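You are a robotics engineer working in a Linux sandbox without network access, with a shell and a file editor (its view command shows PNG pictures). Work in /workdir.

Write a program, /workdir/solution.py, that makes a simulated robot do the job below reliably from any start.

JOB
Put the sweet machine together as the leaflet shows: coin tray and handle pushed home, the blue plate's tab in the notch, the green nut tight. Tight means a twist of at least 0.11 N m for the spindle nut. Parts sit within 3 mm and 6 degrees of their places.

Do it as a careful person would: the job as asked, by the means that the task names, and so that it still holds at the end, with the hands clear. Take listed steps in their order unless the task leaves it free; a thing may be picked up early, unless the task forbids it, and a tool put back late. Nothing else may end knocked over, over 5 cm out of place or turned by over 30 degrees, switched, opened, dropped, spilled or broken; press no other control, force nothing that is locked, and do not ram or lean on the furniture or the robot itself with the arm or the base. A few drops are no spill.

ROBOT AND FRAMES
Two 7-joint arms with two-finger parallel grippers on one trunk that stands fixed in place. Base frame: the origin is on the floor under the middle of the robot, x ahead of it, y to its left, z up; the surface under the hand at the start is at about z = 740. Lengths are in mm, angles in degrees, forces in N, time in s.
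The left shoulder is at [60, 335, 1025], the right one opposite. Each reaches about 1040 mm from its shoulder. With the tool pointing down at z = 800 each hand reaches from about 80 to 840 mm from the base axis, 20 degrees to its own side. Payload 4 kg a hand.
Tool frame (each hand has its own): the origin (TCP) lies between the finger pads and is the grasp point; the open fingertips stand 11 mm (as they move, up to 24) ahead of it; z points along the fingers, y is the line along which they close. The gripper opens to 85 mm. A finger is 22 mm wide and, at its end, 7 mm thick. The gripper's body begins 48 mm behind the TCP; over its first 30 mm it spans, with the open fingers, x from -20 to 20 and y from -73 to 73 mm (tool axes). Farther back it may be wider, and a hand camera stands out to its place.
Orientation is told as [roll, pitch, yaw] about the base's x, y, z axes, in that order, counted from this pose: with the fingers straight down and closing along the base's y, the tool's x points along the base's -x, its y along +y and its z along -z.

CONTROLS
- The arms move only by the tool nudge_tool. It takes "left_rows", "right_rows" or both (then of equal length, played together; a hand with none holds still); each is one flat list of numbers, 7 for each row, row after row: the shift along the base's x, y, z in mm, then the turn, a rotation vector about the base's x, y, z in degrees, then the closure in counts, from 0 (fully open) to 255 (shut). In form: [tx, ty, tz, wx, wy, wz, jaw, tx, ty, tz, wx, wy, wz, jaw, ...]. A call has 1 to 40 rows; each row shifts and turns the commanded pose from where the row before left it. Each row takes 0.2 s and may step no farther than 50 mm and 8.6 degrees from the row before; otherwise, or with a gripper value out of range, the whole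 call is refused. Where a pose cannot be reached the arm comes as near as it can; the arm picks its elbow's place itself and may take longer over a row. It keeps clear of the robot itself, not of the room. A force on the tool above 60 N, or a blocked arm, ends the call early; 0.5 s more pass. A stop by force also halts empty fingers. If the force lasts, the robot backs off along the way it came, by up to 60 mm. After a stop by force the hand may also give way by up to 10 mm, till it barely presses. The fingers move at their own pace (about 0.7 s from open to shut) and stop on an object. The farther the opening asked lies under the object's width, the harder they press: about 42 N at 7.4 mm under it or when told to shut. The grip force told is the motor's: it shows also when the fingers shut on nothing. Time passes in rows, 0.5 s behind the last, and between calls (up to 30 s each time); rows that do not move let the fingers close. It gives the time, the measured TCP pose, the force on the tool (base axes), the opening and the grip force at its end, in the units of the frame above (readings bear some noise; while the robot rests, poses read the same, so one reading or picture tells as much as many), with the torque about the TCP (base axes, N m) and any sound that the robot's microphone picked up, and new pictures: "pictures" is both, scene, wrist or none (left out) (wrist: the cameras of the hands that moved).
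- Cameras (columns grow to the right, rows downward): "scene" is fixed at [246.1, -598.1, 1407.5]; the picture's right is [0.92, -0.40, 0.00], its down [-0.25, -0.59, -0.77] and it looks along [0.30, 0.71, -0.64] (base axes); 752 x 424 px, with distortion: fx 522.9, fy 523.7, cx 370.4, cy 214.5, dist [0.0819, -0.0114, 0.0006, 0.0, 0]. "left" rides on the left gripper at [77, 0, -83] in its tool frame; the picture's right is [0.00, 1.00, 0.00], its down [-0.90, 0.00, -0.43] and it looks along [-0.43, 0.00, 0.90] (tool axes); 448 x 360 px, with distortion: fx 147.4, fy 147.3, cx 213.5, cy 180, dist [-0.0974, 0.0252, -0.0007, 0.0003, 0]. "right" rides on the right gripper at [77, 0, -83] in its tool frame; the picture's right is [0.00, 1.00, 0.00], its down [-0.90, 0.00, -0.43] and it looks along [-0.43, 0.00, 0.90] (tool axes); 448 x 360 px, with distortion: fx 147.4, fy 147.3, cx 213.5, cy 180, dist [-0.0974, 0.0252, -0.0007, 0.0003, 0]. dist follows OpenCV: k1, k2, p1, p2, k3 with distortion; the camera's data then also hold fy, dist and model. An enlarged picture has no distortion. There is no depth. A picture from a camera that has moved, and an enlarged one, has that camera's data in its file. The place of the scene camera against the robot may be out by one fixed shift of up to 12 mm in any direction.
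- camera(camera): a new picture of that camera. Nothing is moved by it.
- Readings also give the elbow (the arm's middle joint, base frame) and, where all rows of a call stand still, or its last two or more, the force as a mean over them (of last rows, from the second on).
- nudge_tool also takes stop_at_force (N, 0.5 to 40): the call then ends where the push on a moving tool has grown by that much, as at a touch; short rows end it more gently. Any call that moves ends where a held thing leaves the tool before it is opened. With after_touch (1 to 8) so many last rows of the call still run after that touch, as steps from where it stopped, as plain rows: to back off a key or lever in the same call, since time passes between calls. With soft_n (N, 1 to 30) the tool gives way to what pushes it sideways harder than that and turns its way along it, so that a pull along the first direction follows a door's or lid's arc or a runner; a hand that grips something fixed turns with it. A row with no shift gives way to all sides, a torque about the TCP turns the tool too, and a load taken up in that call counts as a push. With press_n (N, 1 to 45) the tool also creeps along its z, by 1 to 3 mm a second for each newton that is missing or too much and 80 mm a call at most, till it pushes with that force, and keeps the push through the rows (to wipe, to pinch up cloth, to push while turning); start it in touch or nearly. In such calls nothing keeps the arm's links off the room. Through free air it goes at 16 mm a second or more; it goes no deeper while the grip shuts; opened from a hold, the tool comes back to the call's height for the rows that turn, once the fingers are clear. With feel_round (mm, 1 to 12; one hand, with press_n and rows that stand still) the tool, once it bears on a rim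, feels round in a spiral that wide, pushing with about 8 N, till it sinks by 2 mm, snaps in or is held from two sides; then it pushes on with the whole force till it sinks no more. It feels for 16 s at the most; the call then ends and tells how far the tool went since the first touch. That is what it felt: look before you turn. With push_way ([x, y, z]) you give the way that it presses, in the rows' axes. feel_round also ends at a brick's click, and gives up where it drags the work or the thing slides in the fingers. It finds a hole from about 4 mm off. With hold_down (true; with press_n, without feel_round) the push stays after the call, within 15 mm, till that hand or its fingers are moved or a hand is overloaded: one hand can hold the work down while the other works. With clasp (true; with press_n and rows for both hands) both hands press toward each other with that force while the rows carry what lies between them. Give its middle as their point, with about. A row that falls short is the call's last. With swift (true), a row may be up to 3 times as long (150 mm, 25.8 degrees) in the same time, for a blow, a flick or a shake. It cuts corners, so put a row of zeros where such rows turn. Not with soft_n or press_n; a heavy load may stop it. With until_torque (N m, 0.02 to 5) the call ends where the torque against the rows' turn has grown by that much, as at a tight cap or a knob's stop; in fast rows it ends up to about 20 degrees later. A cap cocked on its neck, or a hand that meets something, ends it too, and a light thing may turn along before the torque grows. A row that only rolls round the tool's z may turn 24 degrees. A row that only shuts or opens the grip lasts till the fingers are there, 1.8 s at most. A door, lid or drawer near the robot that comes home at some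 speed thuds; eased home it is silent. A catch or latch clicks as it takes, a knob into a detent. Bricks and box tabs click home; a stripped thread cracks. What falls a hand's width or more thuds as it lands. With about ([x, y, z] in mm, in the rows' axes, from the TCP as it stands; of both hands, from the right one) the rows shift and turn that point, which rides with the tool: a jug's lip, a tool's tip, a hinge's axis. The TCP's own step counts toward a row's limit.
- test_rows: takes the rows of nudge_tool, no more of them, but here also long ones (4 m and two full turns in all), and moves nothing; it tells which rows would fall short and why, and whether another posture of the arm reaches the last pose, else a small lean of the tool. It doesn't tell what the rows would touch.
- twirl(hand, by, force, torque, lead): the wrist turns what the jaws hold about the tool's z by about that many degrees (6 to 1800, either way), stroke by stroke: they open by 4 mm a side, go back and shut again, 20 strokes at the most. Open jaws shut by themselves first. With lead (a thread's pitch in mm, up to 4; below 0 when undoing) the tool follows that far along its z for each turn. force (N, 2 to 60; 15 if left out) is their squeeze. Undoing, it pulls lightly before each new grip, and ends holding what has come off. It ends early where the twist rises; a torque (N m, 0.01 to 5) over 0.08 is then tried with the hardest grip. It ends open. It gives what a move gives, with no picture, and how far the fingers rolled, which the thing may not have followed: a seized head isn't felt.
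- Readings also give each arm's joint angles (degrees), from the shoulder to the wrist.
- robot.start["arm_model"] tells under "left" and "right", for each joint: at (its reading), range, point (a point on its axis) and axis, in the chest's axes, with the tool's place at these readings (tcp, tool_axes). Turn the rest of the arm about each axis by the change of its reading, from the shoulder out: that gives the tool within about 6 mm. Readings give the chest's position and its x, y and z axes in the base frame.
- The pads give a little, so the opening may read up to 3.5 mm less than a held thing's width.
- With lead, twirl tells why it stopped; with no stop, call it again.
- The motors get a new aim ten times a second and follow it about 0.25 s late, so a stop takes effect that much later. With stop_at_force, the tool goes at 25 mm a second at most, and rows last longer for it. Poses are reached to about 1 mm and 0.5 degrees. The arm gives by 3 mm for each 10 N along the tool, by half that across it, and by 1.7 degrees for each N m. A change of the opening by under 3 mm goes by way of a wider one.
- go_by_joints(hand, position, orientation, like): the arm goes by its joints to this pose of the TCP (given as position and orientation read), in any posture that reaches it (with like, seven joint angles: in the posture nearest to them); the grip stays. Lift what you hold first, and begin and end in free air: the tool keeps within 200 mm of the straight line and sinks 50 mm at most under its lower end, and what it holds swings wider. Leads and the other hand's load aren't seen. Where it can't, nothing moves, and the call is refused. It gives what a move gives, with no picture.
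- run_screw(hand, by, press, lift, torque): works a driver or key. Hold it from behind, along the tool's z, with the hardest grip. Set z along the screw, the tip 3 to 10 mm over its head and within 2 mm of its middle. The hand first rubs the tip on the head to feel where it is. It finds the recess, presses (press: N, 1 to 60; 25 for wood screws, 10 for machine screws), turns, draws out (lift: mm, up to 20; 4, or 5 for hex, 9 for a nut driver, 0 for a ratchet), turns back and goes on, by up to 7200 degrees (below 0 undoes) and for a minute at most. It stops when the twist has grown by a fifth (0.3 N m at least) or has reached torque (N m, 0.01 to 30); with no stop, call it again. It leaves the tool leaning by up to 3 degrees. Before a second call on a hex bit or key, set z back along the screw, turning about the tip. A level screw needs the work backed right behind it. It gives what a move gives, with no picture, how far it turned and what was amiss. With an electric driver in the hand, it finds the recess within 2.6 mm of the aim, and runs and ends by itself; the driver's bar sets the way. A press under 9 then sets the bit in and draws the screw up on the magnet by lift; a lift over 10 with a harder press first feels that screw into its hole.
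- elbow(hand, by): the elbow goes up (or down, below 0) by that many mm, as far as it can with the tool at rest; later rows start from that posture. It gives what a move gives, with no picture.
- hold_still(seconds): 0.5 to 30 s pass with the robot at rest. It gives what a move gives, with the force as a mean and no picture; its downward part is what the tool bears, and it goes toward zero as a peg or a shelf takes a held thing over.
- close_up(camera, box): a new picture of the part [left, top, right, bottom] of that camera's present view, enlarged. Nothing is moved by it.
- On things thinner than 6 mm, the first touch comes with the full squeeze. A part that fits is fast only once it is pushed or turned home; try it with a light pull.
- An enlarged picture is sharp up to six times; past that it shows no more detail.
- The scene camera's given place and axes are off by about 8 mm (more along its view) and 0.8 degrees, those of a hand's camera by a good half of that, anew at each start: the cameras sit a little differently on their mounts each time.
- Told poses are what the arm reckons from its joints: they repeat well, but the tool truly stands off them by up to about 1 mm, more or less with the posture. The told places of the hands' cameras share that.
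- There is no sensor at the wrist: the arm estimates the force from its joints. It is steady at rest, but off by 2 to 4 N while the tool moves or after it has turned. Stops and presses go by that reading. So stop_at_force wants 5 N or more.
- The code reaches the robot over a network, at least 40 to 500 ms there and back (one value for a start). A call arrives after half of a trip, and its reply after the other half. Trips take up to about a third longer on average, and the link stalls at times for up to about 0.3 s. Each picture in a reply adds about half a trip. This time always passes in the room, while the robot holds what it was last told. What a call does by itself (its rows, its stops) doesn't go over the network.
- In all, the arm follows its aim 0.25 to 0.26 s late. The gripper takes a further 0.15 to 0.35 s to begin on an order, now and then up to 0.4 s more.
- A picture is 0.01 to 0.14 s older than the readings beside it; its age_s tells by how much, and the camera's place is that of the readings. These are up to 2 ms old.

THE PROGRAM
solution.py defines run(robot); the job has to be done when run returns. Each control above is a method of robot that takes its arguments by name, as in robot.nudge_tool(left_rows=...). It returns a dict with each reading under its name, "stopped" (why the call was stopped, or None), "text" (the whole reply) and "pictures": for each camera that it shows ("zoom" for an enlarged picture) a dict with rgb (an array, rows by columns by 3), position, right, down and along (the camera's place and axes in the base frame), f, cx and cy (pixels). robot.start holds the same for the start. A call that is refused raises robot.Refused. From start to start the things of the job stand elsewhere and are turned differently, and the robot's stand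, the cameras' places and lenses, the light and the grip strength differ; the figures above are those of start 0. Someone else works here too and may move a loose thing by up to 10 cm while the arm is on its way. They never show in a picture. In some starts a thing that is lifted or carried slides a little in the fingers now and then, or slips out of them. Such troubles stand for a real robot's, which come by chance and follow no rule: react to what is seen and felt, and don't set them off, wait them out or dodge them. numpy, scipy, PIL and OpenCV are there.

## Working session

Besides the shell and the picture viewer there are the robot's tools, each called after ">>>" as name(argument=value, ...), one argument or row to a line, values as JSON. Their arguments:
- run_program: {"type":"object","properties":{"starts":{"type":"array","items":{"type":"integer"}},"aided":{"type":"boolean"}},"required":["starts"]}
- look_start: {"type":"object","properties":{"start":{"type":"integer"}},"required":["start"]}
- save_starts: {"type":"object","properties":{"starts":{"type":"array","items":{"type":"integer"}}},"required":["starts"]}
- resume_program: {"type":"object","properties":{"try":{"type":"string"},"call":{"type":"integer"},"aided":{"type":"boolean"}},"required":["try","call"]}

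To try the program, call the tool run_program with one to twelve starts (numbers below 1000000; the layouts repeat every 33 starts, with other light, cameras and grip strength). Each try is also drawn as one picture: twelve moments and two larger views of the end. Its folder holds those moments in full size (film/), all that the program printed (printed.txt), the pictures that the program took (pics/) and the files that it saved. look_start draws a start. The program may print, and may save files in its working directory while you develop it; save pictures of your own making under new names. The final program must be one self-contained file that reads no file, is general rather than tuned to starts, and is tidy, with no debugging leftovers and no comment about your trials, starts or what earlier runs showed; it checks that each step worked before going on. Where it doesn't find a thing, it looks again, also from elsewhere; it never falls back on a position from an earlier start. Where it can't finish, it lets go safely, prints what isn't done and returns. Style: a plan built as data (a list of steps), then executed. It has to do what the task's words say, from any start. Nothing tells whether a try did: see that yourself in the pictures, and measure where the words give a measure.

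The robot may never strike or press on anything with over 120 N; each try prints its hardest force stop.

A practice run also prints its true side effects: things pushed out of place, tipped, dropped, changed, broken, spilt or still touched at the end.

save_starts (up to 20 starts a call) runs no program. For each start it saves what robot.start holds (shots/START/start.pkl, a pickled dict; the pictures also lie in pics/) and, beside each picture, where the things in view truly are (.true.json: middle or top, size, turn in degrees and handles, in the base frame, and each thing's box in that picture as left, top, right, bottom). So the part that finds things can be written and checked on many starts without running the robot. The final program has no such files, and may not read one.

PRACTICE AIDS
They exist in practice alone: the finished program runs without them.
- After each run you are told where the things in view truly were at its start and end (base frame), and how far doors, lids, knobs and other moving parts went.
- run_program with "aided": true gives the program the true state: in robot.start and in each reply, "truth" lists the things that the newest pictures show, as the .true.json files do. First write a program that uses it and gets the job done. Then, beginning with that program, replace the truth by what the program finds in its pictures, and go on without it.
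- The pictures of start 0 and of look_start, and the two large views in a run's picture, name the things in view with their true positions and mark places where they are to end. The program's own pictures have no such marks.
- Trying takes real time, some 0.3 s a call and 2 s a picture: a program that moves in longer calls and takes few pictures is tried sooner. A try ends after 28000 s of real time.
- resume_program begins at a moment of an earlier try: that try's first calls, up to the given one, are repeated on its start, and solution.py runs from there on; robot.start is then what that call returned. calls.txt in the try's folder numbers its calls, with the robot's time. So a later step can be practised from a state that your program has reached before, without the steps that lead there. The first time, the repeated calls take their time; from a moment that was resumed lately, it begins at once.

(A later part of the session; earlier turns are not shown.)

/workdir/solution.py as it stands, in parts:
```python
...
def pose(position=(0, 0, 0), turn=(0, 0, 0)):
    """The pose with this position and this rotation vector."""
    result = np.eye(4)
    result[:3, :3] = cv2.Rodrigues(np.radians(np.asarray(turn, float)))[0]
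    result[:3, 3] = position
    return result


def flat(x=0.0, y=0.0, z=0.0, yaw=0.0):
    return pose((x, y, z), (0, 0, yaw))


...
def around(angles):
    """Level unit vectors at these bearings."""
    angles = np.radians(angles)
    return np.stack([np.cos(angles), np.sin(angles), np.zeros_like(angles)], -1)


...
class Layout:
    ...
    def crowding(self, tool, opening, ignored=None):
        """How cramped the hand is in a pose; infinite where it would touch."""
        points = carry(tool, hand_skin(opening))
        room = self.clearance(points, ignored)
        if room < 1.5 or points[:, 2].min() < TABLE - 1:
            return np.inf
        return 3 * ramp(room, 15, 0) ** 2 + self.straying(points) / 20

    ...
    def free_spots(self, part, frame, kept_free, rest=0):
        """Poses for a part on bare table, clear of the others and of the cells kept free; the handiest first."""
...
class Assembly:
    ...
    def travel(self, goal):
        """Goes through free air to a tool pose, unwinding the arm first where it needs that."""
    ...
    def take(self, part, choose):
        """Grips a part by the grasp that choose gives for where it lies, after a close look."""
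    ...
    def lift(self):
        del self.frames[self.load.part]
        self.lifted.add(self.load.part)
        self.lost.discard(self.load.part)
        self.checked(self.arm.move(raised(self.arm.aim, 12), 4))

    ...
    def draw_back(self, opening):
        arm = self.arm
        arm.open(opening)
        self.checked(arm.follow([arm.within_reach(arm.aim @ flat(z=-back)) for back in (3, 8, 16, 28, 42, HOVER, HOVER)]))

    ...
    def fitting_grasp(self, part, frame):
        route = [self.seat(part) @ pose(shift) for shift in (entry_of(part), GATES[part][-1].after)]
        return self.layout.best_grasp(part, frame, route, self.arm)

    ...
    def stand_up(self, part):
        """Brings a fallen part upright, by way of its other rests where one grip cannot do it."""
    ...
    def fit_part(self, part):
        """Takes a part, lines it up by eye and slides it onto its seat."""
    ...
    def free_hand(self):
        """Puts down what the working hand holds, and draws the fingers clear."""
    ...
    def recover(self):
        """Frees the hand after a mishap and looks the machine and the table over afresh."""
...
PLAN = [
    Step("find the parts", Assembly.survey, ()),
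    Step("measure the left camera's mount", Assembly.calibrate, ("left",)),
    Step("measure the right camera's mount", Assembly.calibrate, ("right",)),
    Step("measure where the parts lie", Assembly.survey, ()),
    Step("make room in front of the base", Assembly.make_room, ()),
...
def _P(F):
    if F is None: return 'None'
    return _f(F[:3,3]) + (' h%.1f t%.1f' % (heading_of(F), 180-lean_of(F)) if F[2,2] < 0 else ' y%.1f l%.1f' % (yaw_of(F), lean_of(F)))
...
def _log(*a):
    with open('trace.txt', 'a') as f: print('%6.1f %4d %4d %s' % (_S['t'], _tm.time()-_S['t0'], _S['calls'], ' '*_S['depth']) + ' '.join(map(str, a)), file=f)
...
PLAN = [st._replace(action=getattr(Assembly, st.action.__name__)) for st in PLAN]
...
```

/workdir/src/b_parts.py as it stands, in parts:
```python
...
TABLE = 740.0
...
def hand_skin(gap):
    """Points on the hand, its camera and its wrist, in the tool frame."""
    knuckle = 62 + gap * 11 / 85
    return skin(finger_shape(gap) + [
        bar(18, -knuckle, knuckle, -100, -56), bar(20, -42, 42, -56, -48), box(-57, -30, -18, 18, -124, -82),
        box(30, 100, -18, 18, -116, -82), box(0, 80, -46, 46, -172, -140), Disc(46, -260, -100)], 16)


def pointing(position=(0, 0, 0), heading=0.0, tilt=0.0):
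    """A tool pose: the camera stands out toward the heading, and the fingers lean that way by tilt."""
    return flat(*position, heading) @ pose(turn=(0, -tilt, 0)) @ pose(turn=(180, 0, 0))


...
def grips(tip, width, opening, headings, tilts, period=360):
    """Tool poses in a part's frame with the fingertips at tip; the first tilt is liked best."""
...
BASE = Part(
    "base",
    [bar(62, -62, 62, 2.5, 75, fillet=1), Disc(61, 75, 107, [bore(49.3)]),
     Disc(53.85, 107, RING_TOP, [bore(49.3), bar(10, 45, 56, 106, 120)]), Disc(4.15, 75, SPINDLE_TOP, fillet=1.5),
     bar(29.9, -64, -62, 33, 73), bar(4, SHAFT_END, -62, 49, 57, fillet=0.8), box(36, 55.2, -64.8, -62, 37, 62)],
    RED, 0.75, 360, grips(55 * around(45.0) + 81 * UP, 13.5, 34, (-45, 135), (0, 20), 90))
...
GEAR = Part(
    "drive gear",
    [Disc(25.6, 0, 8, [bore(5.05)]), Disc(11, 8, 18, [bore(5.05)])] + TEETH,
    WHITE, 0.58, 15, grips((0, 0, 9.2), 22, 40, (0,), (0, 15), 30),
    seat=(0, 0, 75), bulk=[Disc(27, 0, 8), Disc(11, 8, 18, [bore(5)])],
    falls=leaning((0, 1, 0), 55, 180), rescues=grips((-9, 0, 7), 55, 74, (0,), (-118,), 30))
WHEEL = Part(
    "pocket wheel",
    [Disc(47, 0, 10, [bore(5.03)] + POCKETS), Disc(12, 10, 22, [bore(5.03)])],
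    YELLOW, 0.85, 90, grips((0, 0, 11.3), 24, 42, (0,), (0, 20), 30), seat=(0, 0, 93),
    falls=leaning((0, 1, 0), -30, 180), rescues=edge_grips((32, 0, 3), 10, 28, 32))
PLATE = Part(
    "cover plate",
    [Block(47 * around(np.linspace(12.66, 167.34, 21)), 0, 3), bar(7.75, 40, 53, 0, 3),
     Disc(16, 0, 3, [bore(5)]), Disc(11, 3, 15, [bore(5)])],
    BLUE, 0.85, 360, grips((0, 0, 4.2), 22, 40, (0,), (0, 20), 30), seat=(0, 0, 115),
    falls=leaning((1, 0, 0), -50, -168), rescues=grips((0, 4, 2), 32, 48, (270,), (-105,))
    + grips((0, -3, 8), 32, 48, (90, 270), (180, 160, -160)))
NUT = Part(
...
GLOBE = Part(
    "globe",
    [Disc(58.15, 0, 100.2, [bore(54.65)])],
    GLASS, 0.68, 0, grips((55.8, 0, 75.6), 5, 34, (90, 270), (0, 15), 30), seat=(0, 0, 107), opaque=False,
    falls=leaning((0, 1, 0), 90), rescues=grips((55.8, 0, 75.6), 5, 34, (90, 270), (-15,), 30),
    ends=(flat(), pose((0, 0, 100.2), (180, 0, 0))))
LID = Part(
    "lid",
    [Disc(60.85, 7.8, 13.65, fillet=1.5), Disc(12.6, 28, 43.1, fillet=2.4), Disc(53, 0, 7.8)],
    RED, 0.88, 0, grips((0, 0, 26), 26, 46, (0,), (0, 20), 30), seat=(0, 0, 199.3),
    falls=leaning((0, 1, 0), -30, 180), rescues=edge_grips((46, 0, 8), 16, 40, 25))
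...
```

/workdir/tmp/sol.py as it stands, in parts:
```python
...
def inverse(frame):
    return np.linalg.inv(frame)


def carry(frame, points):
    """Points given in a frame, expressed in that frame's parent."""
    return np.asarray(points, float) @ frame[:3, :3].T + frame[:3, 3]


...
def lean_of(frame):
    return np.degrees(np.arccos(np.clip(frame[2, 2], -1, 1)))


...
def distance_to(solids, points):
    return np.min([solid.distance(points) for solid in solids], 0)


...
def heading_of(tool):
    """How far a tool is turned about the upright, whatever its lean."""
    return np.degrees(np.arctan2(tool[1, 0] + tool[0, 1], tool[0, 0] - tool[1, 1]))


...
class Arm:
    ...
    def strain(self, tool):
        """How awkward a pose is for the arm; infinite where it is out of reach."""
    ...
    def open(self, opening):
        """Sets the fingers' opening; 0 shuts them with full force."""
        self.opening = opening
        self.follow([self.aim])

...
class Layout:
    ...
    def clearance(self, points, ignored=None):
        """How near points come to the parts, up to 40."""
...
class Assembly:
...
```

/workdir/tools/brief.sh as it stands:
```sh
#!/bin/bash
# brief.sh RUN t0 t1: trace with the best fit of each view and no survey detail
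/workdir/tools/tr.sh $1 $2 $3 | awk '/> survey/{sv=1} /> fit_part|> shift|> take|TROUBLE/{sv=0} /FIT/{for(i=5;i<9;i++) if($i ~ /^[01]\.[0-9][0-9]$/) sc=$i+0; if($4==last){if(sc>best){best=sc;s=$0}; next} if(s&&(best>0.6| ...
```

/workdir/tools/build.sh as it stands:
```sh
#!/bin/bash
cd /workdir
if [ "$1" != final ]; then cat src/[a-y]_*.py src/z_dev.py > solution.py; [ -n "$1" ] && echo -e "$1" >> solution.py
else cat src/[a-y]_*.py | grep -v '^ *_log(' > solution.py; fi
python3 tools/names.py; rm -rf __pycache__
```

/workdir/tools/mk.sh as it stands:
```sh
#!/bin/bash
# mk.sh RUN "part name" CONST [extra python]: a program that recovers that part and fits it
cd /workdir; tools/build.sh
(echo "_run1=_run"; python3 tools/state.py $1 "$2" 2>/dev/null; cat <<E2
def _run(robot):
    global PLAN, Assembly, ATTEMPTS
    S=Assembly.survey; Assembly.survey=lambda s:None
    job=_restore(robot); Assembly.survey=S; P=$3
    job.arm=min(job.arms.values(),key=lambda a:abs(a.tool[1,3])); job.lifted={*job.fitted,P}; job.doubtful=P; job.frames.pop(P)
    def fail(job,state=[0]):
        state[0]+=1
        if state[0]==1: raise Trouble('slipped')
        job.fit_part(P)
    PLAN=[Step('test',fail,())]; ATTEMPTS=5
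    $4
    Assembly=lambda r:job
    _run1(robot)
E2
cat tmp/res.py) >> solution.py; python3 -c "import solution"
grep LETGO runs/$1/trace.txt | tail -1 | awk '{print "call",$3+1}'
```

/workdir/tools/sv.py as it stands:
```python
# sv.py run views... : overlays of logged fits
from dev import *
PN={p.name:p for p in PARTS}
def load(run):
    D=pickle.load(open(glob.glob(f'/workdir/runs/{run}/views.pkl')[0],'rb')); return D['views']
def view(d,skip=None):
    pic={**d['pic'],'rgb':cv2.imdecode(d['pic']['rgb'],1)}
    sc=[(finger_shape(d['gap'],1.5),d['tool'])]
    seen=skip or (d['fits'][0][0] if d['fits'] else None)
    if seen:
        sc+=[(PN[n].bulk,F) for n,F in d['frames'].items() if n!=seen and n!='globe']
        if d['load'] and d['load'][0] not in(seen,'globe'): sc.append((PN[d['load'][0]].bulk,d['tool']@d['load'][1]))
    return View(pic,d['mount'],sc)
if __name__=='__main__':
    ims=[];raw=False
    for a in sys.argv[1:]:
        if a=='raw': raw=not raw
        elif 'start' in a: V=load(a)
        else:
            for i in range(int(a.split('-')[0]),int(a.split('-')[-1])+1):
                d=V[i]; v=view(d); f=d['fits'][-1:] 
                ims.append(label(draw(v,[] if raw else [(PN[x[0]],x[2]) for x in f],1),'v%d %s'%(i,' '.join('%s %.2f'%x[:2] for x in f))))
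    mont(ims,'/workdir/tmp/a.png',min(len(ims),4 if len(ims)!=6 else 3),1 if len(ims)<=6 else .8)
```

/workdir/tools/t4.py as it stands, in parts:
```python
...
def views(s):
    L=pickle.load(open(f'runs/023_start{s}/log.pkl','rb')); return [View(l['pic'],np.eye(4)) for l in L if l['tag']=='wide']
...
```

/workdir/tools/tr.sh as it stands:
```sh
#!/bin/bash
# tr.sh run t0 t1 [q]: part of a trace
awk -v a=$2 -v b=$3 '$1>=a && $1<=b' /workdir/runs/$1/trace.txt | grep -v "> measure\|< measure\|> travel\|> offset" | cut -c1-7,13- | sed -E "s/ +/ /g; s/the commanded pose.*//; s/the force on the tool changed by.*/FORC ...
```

```bash
cd /workdir; tools/brief.sh 053_start106 0 2000 | grep -v "FIT.* \(base\|lid\|globe\|cover\|spindle\)" | awk '/stand_up/{p=1} p' | head -42 | cut -c1-160
```

```text
 509.1 20 > stand_up pocket wheel
 509.1 20 > shift_aside pocket wheel . .
 509.1 20 > take pocket wheel .
 517.2 22 . n l 13 [-20 310 -60] -> [470 490.3 1009.9] [0 -0.3 -179.9] e [0 0.3 -0.1] F [2 0 1] Tz -0.11 g 85.3 0 
 523.3 24 . n r 21 [53.6 491.4 -160.8] -> [523.4 2.6 848.8] [-58 -0.1 133.1] e [-0.2 1.2 -0.4] F [-0 0 -1] Tz 0.03 g 27.9 0 
 523.3 25 FIT v10 pocket wheel 1.13 [588.3 63.7 762.8] h177.9 t0 n3 TRUE d[2.2 2.7] y88 l180 z740
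 528 26 . n r 16 [6.2 7.9 -59.5] -> [530.1 10.8 789.1] [-57.9 -0.1 133.1] e [0.3 1.5 -0.7] F [0 1 -2] Tz 0 g 27.9 0 
 529.8 27 . n r 6 [-0.3 -1.5 0.7] -> [529.7 8.8 789.7] [-58 -0.1 133.1] e [-0.1 -0.5 -0.1] F [-1 0 -3] Tz -0.1 g 27.9 0 
 532.1 28 . n r 8 [20 19 -16.9] {saf14} -> [549.8 27.9 772.8] [-57.9 -0.1 133.1] e [0.1 0.1 0] F [-1 -1 1] Tz -0.12 g 27.9 0 
 533.5 29 . n r 1 [0 0 0] -> [550 28.1 773.8] [-58.3 0 133.1] e [0.3 0.3 1] F [-0 1 2] Tz -0.22 g 13.7 24 
 533.5 29 TROUBLE the pocket wheel is not firm in the fingers
 533.5 29 > recover
 534.8 30 . n r 1 [0 0 0] -> [549.7 28 772.5] [-57.9 0.2 133.1] e [0 0.2 -0.3] F [0 0 1] Tz -0.21 g 27.5 0 
 536.9 31 . n r 7 [-34.2 -31.8 29.1] -> [516.4 -4.3 802.5] [-57.9 0.2 133.1] e [0.9 -0.3 0.6] F [0 -0 2] Tz -0.28 g 27.5 0 
 536.9 31 > survey
 541.1 37 FIT v14 pocket wheel 1.12 [592.6 66 761.5] h178.3 t0 n3 TRUE d[1.5 1] y88 l180 z740
 556.5 45 > fit_part pocket wheel
 556.5 45 > stand_up pocket wheel
 556.5 45 > shift_aside pocket wheel . .
 556.5 45 > take pocket wheel .
 564.1 47 . n l 13 [-20 310 -60] -> [470.3 490.1 1009.4] [0.3 -0.1 -179.7] e [0.3 0.1 -0.6] F [2 0 2] Tz 0.01 g 85.3 0 
 571.1 49 . n r 21 [58.3 495.4 -160.8] -> [529.2 6.2 848.4] [-57.9 0.1 133.4] e [0.9 0.8 -0.8] F [1 0 0] Tz 0.03 g 27.5 0 
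 571.1 50 FIT v19 pocket wheel 1.13 [591.8 67.4 761.8] h178.1 t0 n3 TRUE d[0.7 2.4] y88 l180 z740
 575.7 51 . n r 16 [5.2 7.5 -60.5] -> [533.9 13.2 788.1] [-57.9 0.1 133.4] e [0.4 0.3 -0.6] F [-1 -0 1] Tz -0.17 g 27.5 0 
 578 52 . n r 8 [19.4 18.2 -16.4] {saf14} -> [553.8 31.8 771.9] [-57.9 0.1 133.4] e [0.5 0.4 0.2] F [-0 1 1] Tz -0.1 g 27.5 0 
 579.4 53 . n r 1 [0 0 0] -> [553.9 32.1 773.1] [-58.2 0.1 132.9] e [0.6 0.7 1.4] F [-1 0 2] Tz -0.1 g 13.2 24 
 581.1 54 . n r 5 [0 0 12] -> [553.6 31.6 784.1] [-57.9 0.1 132.9] e [0.3 0.2 0.4] F [1 -0 1] Tz -0.08 g 11.1 24 
 581.1 54 > put_down [562.6 68 763.4] y-90 l30.0
 590.3 56 . n r 36 [-23.7 -3.4 42.2] -> [531.9 28.2 826.4] [67.9 20.8 -49.1] e [2.3 0.2 0.5] F [3 -1 1] Tz 0.47 g 10.5 24 
 593.4 57 . n r 12 [0 0 -41] {saf12} -> [531.8 28.2 787] [68.5 20.7 -49] e [2.2 0.2 2.1] F [-0 1 2] Tz -0.07 g 10.1 24 
 594.4 58 . n r 2 [1.5 0 1.4] -> [533.1 28.5 787.2] [68.2 20.7 -49.1] e [2 0.5 0.9] F [0 1 1] Tz -0.15 g 10.1 24 
 595.7 59 . n r 1 [0 0 0] -> [532.9 28.4 786.8] [68.1 20.7 -49.1] e [1.8 0.4 0.5] F [0 1 0] Tz -0.05 g 28.3 0 
 597.8 60 . n r 7 [-33.7 -38.9 19.4] -> [498.9 -10.5 806.4] [68 20.7 -49.2] e [1.5 0.3 0.7] F [-1 -0 -0] Tz -0.11 g 28.3 0 
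 597.8 60 > survey
 603.1 66 FIT v23 pocket wheel 1.09 [572 71.6 739.5] y3.9 l0 n3 TRUE d[1.1 -0.3] y4 l0 z740
 603.1 68 > unwind
 623.5 76 > take pocket wheel .
 630.3 78 . n l 11 [77.4 -101.5 -238.7] -> [567.9 79 831.7] [-0.1 19.9 124] e [0.5 0.5 0.4] F [1 0 -0] Tz -0.12 g 41.6 0 
 630.3 79 FIT v28 pocket wheel 1.11 [571 72.6 740.3] y3.7 l0 n3 TRUE d[0.1 0.6] y4 l0 z740
 633.6 80 . n l 9 [-7 10.1 -24.7] -> [560.2 88 806.8] [-0.1 19.8 123.5] e [-0.2 -0.6 0.1] F [2 1 0] Tz -0.09 g 41.6 0 
 635.3 81 . n l 5 [0.2 0.6 -0.1] -> [561.2 88.4 806.3] [-0.1 19.8 123.5] e [0.8 -0.2 -0.4] F [2 0 0] Tz -0.1 g 41.6 0 
 636.9 82 . n l 5 [-0.8 0.2 0.4] -> [560.4 88.8 806.9] [-0.1 19.8 123.5] e [0 0.2 0.2] F [1 0 0] Tz -0.24 g 41.6 0 
```

```bash
cd /workdir; sed -i 's/edge_grips((32, 0, 3), 10, 28, 32)/edge_grips((32, 0, 3), 12, 28, 32)/' src/b_parts.py; tools/mk.sh 052_start102 "cover plate" PLATE
```

```text
call 370
```

>>> resume_program(
  try="052_start102",
  call=370,
  aided=true,
)

```text
start 102: the program ran to its end; ended at 939 s after 103 calls; force stops 0; side effects: none; picture: runs/054_start102/film.png
truly, at the start (base frame, mm): sweet machine base middle [680.0, -71.0, 813.0], turned -97.0 degrees; coin tray middle [415.0, -207.0, 753.0], turned 92.0 degrees; wing handle middle [500.0, -116.0, 748.0], turned 106.0 degrees; drive gear middle [441.0, 32.0, 749.0], turned -1.0 degrees; pocket wheel middle [543.0, 87.0, 751.0], turned -83.0 degrees; cover plate middle [536.0, -218.0, 747.0], turned -122.0 degrees; sweet machine globe middle [697.0, 104.0, 790.0], turned -76.0 degrees; sweet machine lid middle [694.0, -242.0, 761.0], turned -96.0 degrees; spindle nut middle [430.0, -283.0, 748.0], turned 54.0 degrees; square post middle [590.0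, 230.0, 841.0], turned -90.0 degrees; square post middle [670.0, 230.0, 841.0], turned -90.0 degrees; brass thumb nut middle [485.0, 200.0, 748.0], turned 90.0 degrees; post block middle [630.0, 230.0, 754.0], turned -90.0 degrees; brass thumb nut middle [450.0, 260.0, 748.0], turned 90.0 degrees; small soy sauce bottle middle [635.0, -410.0, 801.0], turned 3.0 degrees; bottle cap middle [532.0, -430.0, 749.0], turned 90.0 degrees
truly, at the end (base frame, mm): sweet machine base middle [680.0, -71.0, 813.0], turned -97.0 degrees; coin tray middle [657.0, -66.0, 758.0], turned -97.0 degrees; wing handle middle [610.0, -62.0, 792.0], turned -97.0 degrees; pocket wheel middle [689.0, -71.0, 844.0], turned -97.0 degrees; cover plate middle [650.0, -164.0, 748.0], turned -20.0 degrees; sweet machine globe middle [697.0, 104.0, 790.0], turned -76.0 degrees; sweet machine lid middle [694.0, -242.0, 761.0], turned -96.0 degrees; spindle nut middle [430.0, -283.0, 748.0], turned 54.0 degrees; peg hook middle [517.0, 467.0, 769.0], turned -90.0 degrees; peg hook middle [517.0, 533.0, 769.0], turned -90.0 degrees; hook bar middle [422.0, 500.0, 753.0], turned -90.0 degrees; peg hook middle [517.0, 401.0, 769.0], turned -90.0 degrees; bottle cap middle [544.0, -490.0, 749.0], turned 90.0 degrees; hook rest middle [545.0, 500.0, 754.0], turned -90.0 degrees; bottle cap middle [532.0, -550.0, 749.0], turned 90.0 degrees; bottle cap middle [532.0, -430.0, 749.0], turned 90.0 degrees
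test: slipped
test: the cover plate is not where it was
test: no room to move the cover plate to
test: no room to move the cover plate to
test: no room to move the cover plate to
Not done: test
t 938.7 real 782 views 45
```

```bash
cd /workdir; tools/brief.sh 054_start102 0 2000 | grep -v "FIT.* \(base\|lid\|globe\|spindle\)" | head -42 | cut -c1-150
```

```text
 0 0 > recover
 669.3 1 . n r 1 [0 0 0] -> [680.6 -129.7 938.4] [-0.3 0 -97.1] e [0 0 0.1] F [-1 0 -2] Tz -0.1 g 44.1 0 
 671.5 2 . n r 7 [0.3 -0 55] -> [681 -129.4 993] [-0.3 0 -97] e [0.1 0.3 -0.3] F [0 -0 -1] Tz -0.01 g 44.1 0 
 675.5 4 . n r 12 [7.7 57.4 -55.3] -> [689.6 -72.6 938.6] [-0.1 10 -157.4] e [1 -0.3 0.6] F [-2 0 -1] Tz -0.09 g 85.1 0 
 675.5 6 FIT v1 cover plate 0.61 [688.6 -72.2 847.7] y-6.3 l3.3 n1 TRUE d[40.6 110.4] y-20 l171 z732
 675.5 6 SEATING cover plate 0.00 True
 675.5 6 > survey
 685.8 13 FIT v6 cover plate 0.79 [654.3 -148.6 756.8] h-19.9 t12 n3 TRUE d[-1.9 -1.8] y-20 l171 z732
 731.7 36 FIT v17 cover plate 0.82 [654.2 -148.6 756.9] h-19.4 t12 n3 TRUE d[-1.9 -1.9] y-20 l171 z732
 731.7 36 > fit_part cover plate
 731.7 36 > shift_aside cover plate .
 731.7 36 > take cover plate .
 747.9 38 . n r 14 [51.3 -26.8 -225.7] -> [651.1 -157 823.6] [0.3 19.9 -110.4] e [-0.2 -0.2 -0.7] F [-1 0 0] Tz -0.14 g 40.3 0 
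 747.9 39 FIT v18 cover plate 0.46 [654.4 -152.2 740] y158.6 l0 n3 TRUE d[-2.5 -5.6] y-20 l171 z732
 747.9 41 FIT v20 cover plate 0.68 [654.1 -148.9 756.9] h-19.8 t12 n3 TRUE d[-2 -2.1] y-20 l171 z732
 747.9 41 TROUBLE the cover plate is not where it was
 747.9 41 > recover
 753.2 42 . n r 1 [0 0 0] -> [651.2 -157 824] [0.3 19.9 -110.4] e [-0.1 -0.2 -0.3] F [-1 -0 -0] Tz -0.16 g 40.3 0 
 755.3 43 . n r 7 [-6.5 -17.6 51.7] -> [645.1 -174.6 875.8] [0.3 19.9 -110.4] e [0.4 -0.2 -0.2] F [-0 0 -0] Tz -0.29 g 40.3 0 
 755.3 43 > survey
 759.9 50 FIT v25 cover plate 1.12 [654.5 -148.4 755.9] h-19.7 t7.6 n3 TRUE d[-1.8 -2] y-20 l171 z732
 801.2 57 > fit_part cover plate
 801.2 57 > stand_up cover plate
 801.2 57 > shift_aside cover plate . .
 801.2 57 TROUBLE no room to move the cover plate to
 801.2 57 > recover
 813.8 58 . n l 1 [0 0 0] -> [490.8 180.6 1069.7] [0 10.6 -179.7] e [0.8 0.6 -0.3] F [0 1 -1] Tz -0.1 g 84.7 0 
 815.9 59 . n l 7 [-10.5 0 54] -> [479.7 180.5 1123.7] [0 10.6 -179.7] e [0.2 0.5 -0.3] F [0 1 -1] Tz -0.2 g 84.7 0 
 815.9 59 > survey
 823.3 68 FIT v33 cover plate 1.12 [654.4 -148.3 756] h-19.8 t7.5 n3 TRUE d[-1.8 -1.9] y-20 l171 z732
 860.5 75 > fit_part cover plate
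 860.5 75 > stand_up cover plate
 860.5 75 > shift_aside cover plate . .
 860.5 75 TROUBLE no room to move the cover plate to
 860.5 75 > recover
 870.8 76 . n l 1 [0 0 0] -> [489.8 180.3 1069.9] [0 10.8 -179.9] e [-0.2 0.3 -0.1] F [1 0 -1] Tz -0.06 g 84.7 0 
 872.9 77 . n l 7 [-10.5 0 54] -> [479.3 180.3 1124.1] [0 10.8 -179.9] e [-0.2 0.3 0.1] F [1 2 1] Tz -0.18 g 84.7 0 
 872.9 77 > survey
 880.3 86 FIT v41 cover plate 1.12 [654.4 -148.2 756.4] h-19.7 t7.4 n3 TRUE d[-1.9 -1.8] y-20 l171 z732
 916.7 93 > fit_part cover plate
 916.7 93 > stand_up cover plate
 916.7 93 > shift_aside cover plate . .
```

```bash
cd /workdir; sed -i 's/-50, -168)/-50, -171)/' src/b_parts.py; cd tools; cat > gr.py <<'EOF'
from sv import *
run,name,i=sys.argv[1:4]; D=pickle.load(open(f'/workdir/runs/{run}/views.pkl','rb')); V=D['views']; part=PN[name]
class R: start=pickle.load(open(glob.glob('/workdir/shots/*/start.pkl')[0],'rb'))
job=Assembly(R); L=job.layout; L.bare_depth,L.strange_depth,L.strange=D['maps']
job.frames.update({PN[k]:v for k,v in V[-1]['frames'].items()}); F=max(V[int(i)]['fits'],key=lambda f:f[1])[2]; job.frames[part]=F
if __name__=='__main__':
  for g in part.rescues:
    t=F@g.tool; P=carry(t,hand_skin(g.opening))
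    print('h%.0f t%.0f'%(heading_of(t),180-lean_of(t)),[round(a.strain(t),1) for a in job.arms.values()],'clear %.1f low %.1f'%(L.clearance(P,part),P[:,2].min()-TABLE))
EOF
python3 gr.py 054_start102 "cover plate" 41
```

```text
h-115 t72 [inf, inf] clear -33.9 low -10.2
h70 t8 [np.float64(0.0), inf] clear -4.9 low 6.2
h69 t19 [np.float64(0.0), np.float64(0.8)] clear -17.2 low 3.4
h72 t24 [np.float64(0.0), inf] clear -1.7 low 2.3
h-110 t8 [np.float64(0.7), inf] clear -4.9 low 6.2
h-108 t24 [np.float64(0.5), inf] clear -1.7 low 2.3
h-111 t19 [np.float64(0.8), np.float64(0.7)] clear -17.2 low 3.4
```

```bash
cd /workdir/tools; cat > /tmp/t.py <<'EOF'
import sys; sys.argv[1:]=['054_start102','cover plate','41']
from gr import *
for y,z in ((-3,8),(0,7),(-1,6)):
  for g in grips((0,y,z),32,42,(90,),(160,150,140)) + grips((0,y,z),32,42,(90,),(-160,-150,-140)):
    t=F@g.tool; P=carry(t,hand_skin(g.opening))
    if 180-lean_of(t)>22: print(y,z,'h%.0f t%.0f'%(heading_of(t),180-lean_of(t)),[float(round(a.strain(t),1)) for a in job.arms.values()],{p.name:float(round(distance_to(p.bulk,carry(inverse(job.frames[p]),P)).min(),1)) for p in (BASE,LID)},'low %.1f'%(P[:,2].min()-TABLE))
EOF
PYTHONPATH=.:$PYTHONPATH python3 /tmp/t.py
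```

```text
-3 8 h68 t28 [0.7, 0.6] {'base': -22.2, 'lid': 22.0} low 1.0
-3 8 h68 t38 [inf, 0.6] {'base': -26.6, 'lid': 23.5} low -0.7
-3 8 h72 t24 [0.0, inf] {'base': -1.3, 'lid': 18.9} low 1.9
-3 8 h72 t33 [0.0, inf] {'base': -0.3, 'lid': 16.0} low 0.1
-3 8 h73 t43 [0.0, inf] {'base': 0.9, 'lid': 12.7} low -1.5
0 7 h68 t28 [0.6, 0.7] {'base': -21.3, 'lid': 19.8} low 1.9
0 7 h68 t38 [inf, 0.6] {'base': -24.5, 'lid': 21.3} low 0.2
0 7 h72 t24 [0.0, inf] {'base': 1.6, 'lid': 16.6} low 2.7
0 7 h72 t33 [0.0, inf] {'base': 2.6, 'lid': 14.7} low 0.9
0 7 h73 t43 [0.0, inf] {'base': 3.9, 'lid': 11.2} low -0.7
-1 6 h68 t28 [0.6, 0.7] {'base': -21.5, 'lid': 20.9} low 2.9
-1 6 h68 t38 [inf, 0.6] {'base': -24.6, 'lid': 22.5} low 1.2
-1 6 h72 t24 [0.0, inf] {'base': 0.7, 'lid': 17.8} low 3.7
-1 6 h72 t33 [0.0, inf] {'base': 1.7, 'lid': 16.0} low 2.0
-1 6 h73 t43 [0.0, inf] {'base': 2.9, 'lid': 12.5} low 0.3
```

```bash
cd /workdir; sed -i 's/grips((0, -3, 8), 32, 48, (90, 270), (180, 160, -160))/grips((0, -4, 7), 32, 46, (90, 270), (180, 165, -165))/' src/b_parts.py; cat > tmp/flip.py <<'EOF'

# ---- practice only: lays parts upside down, to exercise the recovery
def _upset(job, part):
    job.take(part, lambda: job.fitting_grasp(part, job.frames[part])); at = carry(job.frames[part], part.middle); job.lift(); arm = job.arm
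    spots = job.layout.free_spots(part, flat(500, 0 + job.frames[BASE][1, 3], TABLE), job.kept_free)[:60:10]
    opts = []
    for spot, h in product(spots, range(-120, 121, 20)):
        T = pointing((0, 0, 0), h, 85 if part is GLOBE else 112); P = carry(T @ job.load.held, part.skin)
        T = pose((*(spot[:2, 3] - P.mean(0)[:2] + 15 * around(float(h))[:2]), TABLE + 12 - min(P[:, 2].min(), carry(T, hand_skin(40))[:, 2].min() - 30))) @ T
        opts.append((arm.strain(T) + job.layout.crowding(T, 60), T))
    c, T = min(opts, key=lambda o: o[0]); _log('UPSET', part.name, c, _P(T))
    job.travel(T); job.load = None; job.draw_back(70)
def _run(robot):
    job = Assembly(robot)
    for st in PLAN[:9]: 
        for k in range(3):
            try:
                if k: job.recover()
                st.action(job, *st.arguments); break
            except Trouble as e: print(st.what, e)
    for part in FLIP:
        try: _upset(job, part)
        except Trouble as e: print('upset', part.name, e)
        for k in range(4):
            try:
                job.recover(); print(part.name, 'lean %.0f' % lean_of(job.frames[part]), end='; ')
                if part in (GEAR, WHEEL, PLATE) and len(job.fitted) == 2 + (GEAR, WHEEL, PLATE).index(part): job.fit_part(part)
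                elif lean_of(job.frames[part]) > 45: job.stand_up(part)
                print('OK'); break
            except Trouble as e: print(e)
        else:
            loose = job.loose; job.loose = lambda loose=loose, part=part: [p for p in loose() if p is not part]
            with suppress(Trouble): job.free_hand()
EOF
tools/build.sh; (echo "FLIP=[GEAR,WHEEL,PLATE,LID]"; cat tmp/flip.py) >> solution.py; python3 -c "import solution"
```

```text
(no output)
```

>>> run_program(
  starts=[99,102,106],
  aided=true,
)

```text
start 99: the program ran to its end; ended at 599 s after 334 calls; force stops 0; side effects: none; picture: runs/055_start99/film.png
truly, at the start (base frame, mm): sweet machine base middle [608.0, -18.0, 813.0], turned -98.0 degrees; coin tray middle [410.0, -74.0, 753.0], turned -112.0 degrees; wing handle middle [452.0, 34.0, 748.0], turned -26.0 degrees; drive gear middle [385.0, 124.0, 749.0], turned -126.0 degrees; pocket wheel middle [512.0, 133.0, 751.0], turned -75.0 degrees; cover plate middle [510.0, -204.0, 747.0], turned -109.0 degrees; sweet machine globe middle [656.0, 162.0, 790.0], turned -91.0 degrees; sweet machine lid middle [636.0, -172.0, 761.0], turned -178.0 degrees; spindle nut middle [427.0, -208.0, 748.0], turned -76.0 degrees; square post middle [540.0, 280.0, 841.0], turned -90.0 degrees; square post middle [620.0, 280.0, 841.0], turned -90.0 degrees; brass thumb nut middle [435.0, 250.0, 748.0], turned 90.0 degrees; brass thumb nut middle [400.0, 310.0, 748.0], turned 90.0 degrees; post block middle [580.0, 280.0, 754.0], turned -90.0 degrees; small soy sauce bottle middle [585.0, -360.0, 801.0], turned 3.0 degrees; bottle cap middle [482.0, -380.0, 749.0], turned 90.0 degrees
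truly, at the end (base frame, mm): sweet machine base middle [608.0, -18.0, 813.0], turned -98.0 degrees; coin tray middle [585.0, -13.0, 758.0], turned -98.0 degrees; wing handle middle [335.0, -28.0, 748.0], turned -86.0 degrees; drive gear middle [484.0, -99.0, 749.0], turned 146.0 degrees; pocket wheel middle [447.0, 7.0, 751.0], turned -161.0 degrees; cover plate middle [561.0, 133.0, 747.0], turned -52.0 degrees; sweet machine globe middle [656.0, 162.0, 790.0], turned -91.0 degrees; sweet machine lid middle [650.0, -196.0, 761.0], turned 176.0 degrees; spindle nut middle [427.0, -208.0, 748.0], turned -76.0 degrees; small cooking oil bottle middle [585.0, -435.0, 801.0], turned -16.0 degrees; bottle cap middle [482.0, -500.0, 749.0], turned 90.0 degrees; bottle cap middle [494.0, -440.0, 749.0], turned 90.0 degrees; square post middle [540.0, 280.0, 841.0], turned -90.0 degrees; bottle cap middle [494.0, -560.0, 749.0], turned 90.0 degrees; small soy sauce bottle middle [585.0, -360.0, 801.0], turned 3.0 degrees; bottle cap middle [482.0, -380.0, 749.0], turned 90.0 degrees
push the wing handle home the wing handle is not where it was
push the wing handle home no room to move the wing handle to
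push the wing handle home no room to move the wing handle to
upset drive gear the arm finds no way to go
drive gear lean 0; OK
upset pocket wheel the arm finds no way to go
pocket wheel lean 0; OK
the arm fell short
the arm fell short
the arm fell short
the arm fell short
lid lean 0; OK
t 594.5 real 795 views 112

start 102: the program ran to its end; ended at 549 s after 317 calls; force stops 0; side effects: none; picture: runs/055_start102/film.png
truly, at the start (base frame, mm): sweet machine base middle [680.0, -71.0, 813.0], turned -97.0 degrees; coin tray middle [415.0, -207.0, 753.0], turned 92.0 degrees; wing handle middle [500.0, -116.0, 748.0], turned 106.0 degrees; drive gear middle [441.0, 32.0, 749.0], turned -1.0 degrees; pocket wheel middle [543.0, 87.0, 751.0], turned -83.0 degrees; cover plate middle [536.0, -218.0, 747.0], turned -122.0 degrees; sweet machine globe middle [697.0, 104.0, 790.0], turned -76.0 degrees; sweet machine lid middle [694.0, -242.0, 761.0], turned -96.0 degrees; spindle nut middle [430.0, -283.0, 748.0], turned 54.0 degrees; square post middle [590.0, 230.0, 841.0], turned -90.0 degrees; square post middle [670.0, 230.0, 841.0], turned -90.0 degrees; brass thumb nut middle [485.0, 200.0, 748.0], turned 90.0 degrees; post block middle [630.0, 230.0, 754.0], turned -90.0 degrees; brass thumb nut middle [450.0, 260.0, 748.0], turned 90.0 degrees; small soy sauce bottle middle [635.0, -410.0, 801.0], turned 3.0 degrees; bottle cap middle [532.0, -430.0, 749.0], turned 90.0 degrees
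truly, at the end (base frame, mm): sweet machine base middle [680.0, -71.0, 813.0], turned -97.0 degrees; coin tray middle [657.0, -67.0, 758.0], turned -97.0 degrees; wing handle middle [610.0, -62.0, 792.0], turned -97.0 degrees; drive gear middle [689.0, -71.0, 824.0], turned -102.0 degrees; pocket wheel middle [689.0, -72.0, 844.0], turned 173.0 degrees; cover plate middle [715.0, -341.0, 745.0], turned 19.0 degrees; sweet machine globe middle [697.0, 104.0, 790.0], turned -76.0 degrees; sweet machine lid middle [694.0, -242.0, 761.0], turned -96.0 degrees; spindle nut middle [430.0, -283.0, 748.0], turned 54.0 degrees; bottle cap middle [544.0, -490.0, 749.0], turned 90.0 degrees; bottle cap middle [532.0, -430.0, 749.0], turned 90.0 degrees; bottle cap middle [532.0, -550.0, 749.0], turned 90.0 degrees; small cooking oil bottle middle [635.0, -485.0, 801.0], turned -16.0 degrees; small soy sauce bottle middle [635.0, -410.0, 801.0], turned 3.0 degrees; bottle cap middle [544.0, -610.0, 749.0], turned 90.0 degrees; small vinegar bottle middle [710.0, -485.0, 801.0], turned -18.0 degrees
upset drive gear the arm finds no way to go
drive gear lean 0; OK
upset pocket wheel the arm finds no way to go
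pocket wheel lean 0; OK
the arm fell short
the arm fell short
the arm fell short
the arm fell short
upset lid cannot get at the lid
the arm fell short
the arm fell short
the arm fell short
the arm fell short
t 548.6 real 637 views 87

start 106: the program ran to its end; ended at 625 s after 370 calls; force stops 0; side effects: none; picture: runs/055_start106/film.png
truly, at the start (base frame, mm): sweet machine base middle [675.0, -70.0, 813.0], turned -90.0 degrees; coin tray middle [460.0, -16.0, 753.0], turned -171.0 degrees; wing handle middle [572.0, -177.0, 748.0], turned -87.0 degrees; drive gear middle [407.0, 112.0, 749.0], turned -3.0 degrees; pocket wheel middle [520.0, 109.0, 751.0], turned -95.0 degrees; cover plate middle [554.0, -274.0, 747.0], turned 75.0 degrees; sweet machine globe middle [700.0, 101.0, 790.0], turned 27.0 degrees; sweet machine lid middle [693.0, -247.0, 761.0], turned -92.0 degrees; spindle nut middle [503.0, -142.0, 748.0], turned -74.0 degrees; square post middle [590.0, 230.0, 841.0], turned -90.0 degrees; small soy sauce bottle middle [635.0, -410.0, 801.0], turned 3.0 degrees; bottle cap middle [532.0, -430.0, 749.0], turned 90.0 degrees; brass thumb nut middle [485.0, 200.0, 748.0], turned 90.0 degrees; brass thumb nut middle [450.0, 260.0, 748.0], turned 90.0 degrees; square post middle [670.0, 230.0, 841.0], turned -90.0 degrees; small fish sauce bottle middle [710.0, -410.0, 801.0], turned 10.0 degrees
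truly, at the end (base frame, mm): sweet machine base middle [675.0, -70.0, 813.0], turned -90.0 degrees; coin tray middle [652.0, -69.0, 758.0], turned -90.0 degrees; wing handle middle [605.0, -70.0, 792.0], turned -90.0 degrees; drive gear middle [685.0, -70.0, 824.0], turned -80.0 degrees; pocket wheel middle [685.0, -70.0, 844.0], turned -89.0 degrees; cover plate middle [703.0, -70.0, 862.0], turned -90.0 degrees; sweet machine globe middle [700.0, 101.0, 790.0], turned 27.0 degrees; sweet machine lid middle [693.0, -247.0, 761.0], turned -92.0 degrees; spindle nut middle [503.0, -142.0, 748.0], turned -74.0 degrees; square post middle [590.0, 230.0, 841.0], turned -90.0 degrees; bottle cap middle [544.0, -490.0, 749.0], turned 90.0 degrees; bottle cap middle [532.0, -430.0, 749.0], turned 90.0 degrees; bottle cap middle [532.0, -550.0, 749.0], turned 90.0 degrees; small cooking oil bottle middle [635.0, -485.0, 801.0], turned -16.0 degrees; small soy sauce bottle middle [635.0, -410.0, 801.0], turned 3.0 degrees; bottle cap middle [544.0, -610.0, 749.0], turned 90.0 degrees
upset drive gear the arm finds no way to go
drive gear lean 0; OK
upset pocket wheel the pocket wheel is not firm in the fingers
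pocket wheel lean 0; the pocket wheel is not firm in the fingers
pocket wheel lean 0; OK
upset cover plate the arm finds no way to go
cover plate lean 0; OK
upset lid cannot get at the lid
lid lean 0; OK
t 623.7 real 800 views 115
```

```bash
cd /workdir; tools/brief.sh 055_start99 0 2000 | awk '/fit_part wing/{p=1} p' | grep -v "FIT.* \(base\|lid\|globe\|spindle\|cover\|drive\|pocket\)" | head -16 | cut -c1-150; tools/brief.sh 055_start99 0 2000 | grep -A9 "UPSET cover" | cut -c1-150; grep -h "UPSET" runs/055*/trace.txt | cut -c18-100; grep -h "TEST" runs/055_start102/trace.txt | cut -c18-300 | head -3
```

```text
 228.3 143 > fit_part wing handle
 228.3 143 > take wing handle .
 231.8 145 . n l 6 [-84.6 29 -25.6] -> [363.7 33.3 819.8] [0.1 18.2 180] e [-0.7 0.2 -0.3] F [2 0 0] Tz 0.02 g 61.9 0 
 231.8 146 FIT v48 wing handle 0.07 [387.2 34.4 740] y-90 l0 n3 TRUE d[52.1 62.4] y-86 l0 z740
 231.8 147 TROUBLE the wing handle is not where it was
 231.8 147 > recover
 233.3 148 . n l 1 [0 0 0] -> [363.9 33.3 819.7] [0.1 18.2 180] e [-0.5 0.2 -0.4] F [1 0 0] Tz -0.01 g 61.9 0 
 235.3 149 . n l 7 [-17 -0 52.3] -> [347.1 32.9 872.3] [0.1 18.2 180] e [-0.3 -0.2 -0.1] F [2 0 0] Tz -0.1 g 61.9 0 
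 235.3 149 > survey
 243.6 159 FIT v55 wing handle 1.08 [330 -23.9 727.5] y-86.1 l3.4 n3 TRUE d[-5.1 4.1] y-86 l0 z740
 262.1 168 FIT v60 wing handle 0.81 [539.4 329.2 742.3] y90.4 l5.2 n3 TRUE d[204.5 357.2] y-86 l0 z740
 262.1 169 FIT v61 wing handle 0.63 [405.6 305 743.1] y-45.1 l33.5 n3 TRUE d[70.6 332.9] y-86 l0 z740
 262.1 169 > fit_part wing handle
 262.1 169 > shift_aside wing handle .
 262.1 169 TROUBLE no room to move the wing handle to
 262.1 169 > recover
 494.3 282 UPSET cover plate 0.007863743969994107 [530.9 110 922] y180 l68.0
 499.6 284 . n r 22 [37.4 308.2 141.5] -> [530.7 109.7 921.4] [-179.7 68 0.7] e [-0.2 -0.3 -0.6] F [3 3 -4] Tz -0.22 g 21.1 40 
 500.9 285 . n r 1 [0 0 0] -> [530.7 109.7 921.5] [-179.6 68 0.7] e [-0.2 -0.3 -0.5] F [3 3 -4] Tz -0.29 g 70.3 0 [('heard', 'thud')]
 502.9 286 . n r 7 [-51 0 -20.6] -> [479.3 110 901.6] [-179.6 68 0.7] e [-0.6 0 0.2] F [2 2 -2] Tz 0.05 g 70.3 0 
 502.9 286 > recover
 503.7 287 . n r 1 [0 0 0] -> [479.4 110.1 901.6] [-179.6 68 0.7] e [-0.5 0.1 0.2] F [2 2 -2] Tz 0.06 g 70.3 0 
 505.1 288 . n r 7 [-51 0 -20.6] -> [460.3 109.7 893.7] [-179.6 68 0.7] e [31.4 -0.3 12.9] F [4 1 -2] Tz 0.14 g 70.3 0 [('right hand out of reach, app
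 505.1 288 TROUBLE the arm fell short
 505.1 288 > recover
 505.9 289 . n r 1 [0 0 0] -> [460.5 109.6 893.7] [-179.6 68 0.7] e [0.2 -0.1 0] F [4 1 -2] Tz 0.17 g 70.3 0 
UPSET drive gear inf [500.9 -67.2 922.0] y60.0 l68.0
UPSET pocket wheel inf [501.3 -66.6 922.0] y60.0 l68.0
UPSET cover plate 0.023497511713036753 [496.5 -155.1 922.0] y180.0 l68.0
UPSET drive gear inf [501.0 -55.0 922.0] y60.0 l68.0
UPSET pocket wheel inf [501.3 -30.6 922.0] y60.0 l68.0
UPSET cover plate inf [479.3 -56.5 922.0] y60.0 l68.0
UPSET drive gear inf [476.5 -7.9 922.0] y60.0 l68.0
UPSET pocket wheel inf [453.2 17.2 922.0] y60.0 l68.0
UPSET cover plate 0.007863743969994107 [530.9 110.0 922.0] y180.0 l68.0
UPSET lid 0.0 [593.3 -175.8 922.0] y160.0 l68.0
   TEST right hand would fall short: row 30, 31, 32, 33, 34, 35 (row 30: joint 6 at its end (1 is at the shoulder); short by 17.0 mm and 6.0 degrees; no clear posture reaches the last pose from here; it does with the tool turned by [6.0, 10.0, 28.0] degrees about the 
   TEST right hand would fall short: row 15, 16, 17, 18, 19, 20, 21, 22, 23, 24, 25, 26 (row 15: joint 6 at its end (1 is at the shoulder); short by 7.0 mm and 2.0 degrees; no clear posture reaches the last pose from here; it does with the tool turned by [6.0, 10.0, 2
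   TEST right hand would fall short: row 23, 24, 25, 26 (row 23: joint 6 at its end (1 is at the shoulder); short by 6.0 mm and 3.0 degrees; no clear posture reaches the last pose from here; it does with the tool turned by [6.0, 10.0, 28.0] degrees about the base axes
```

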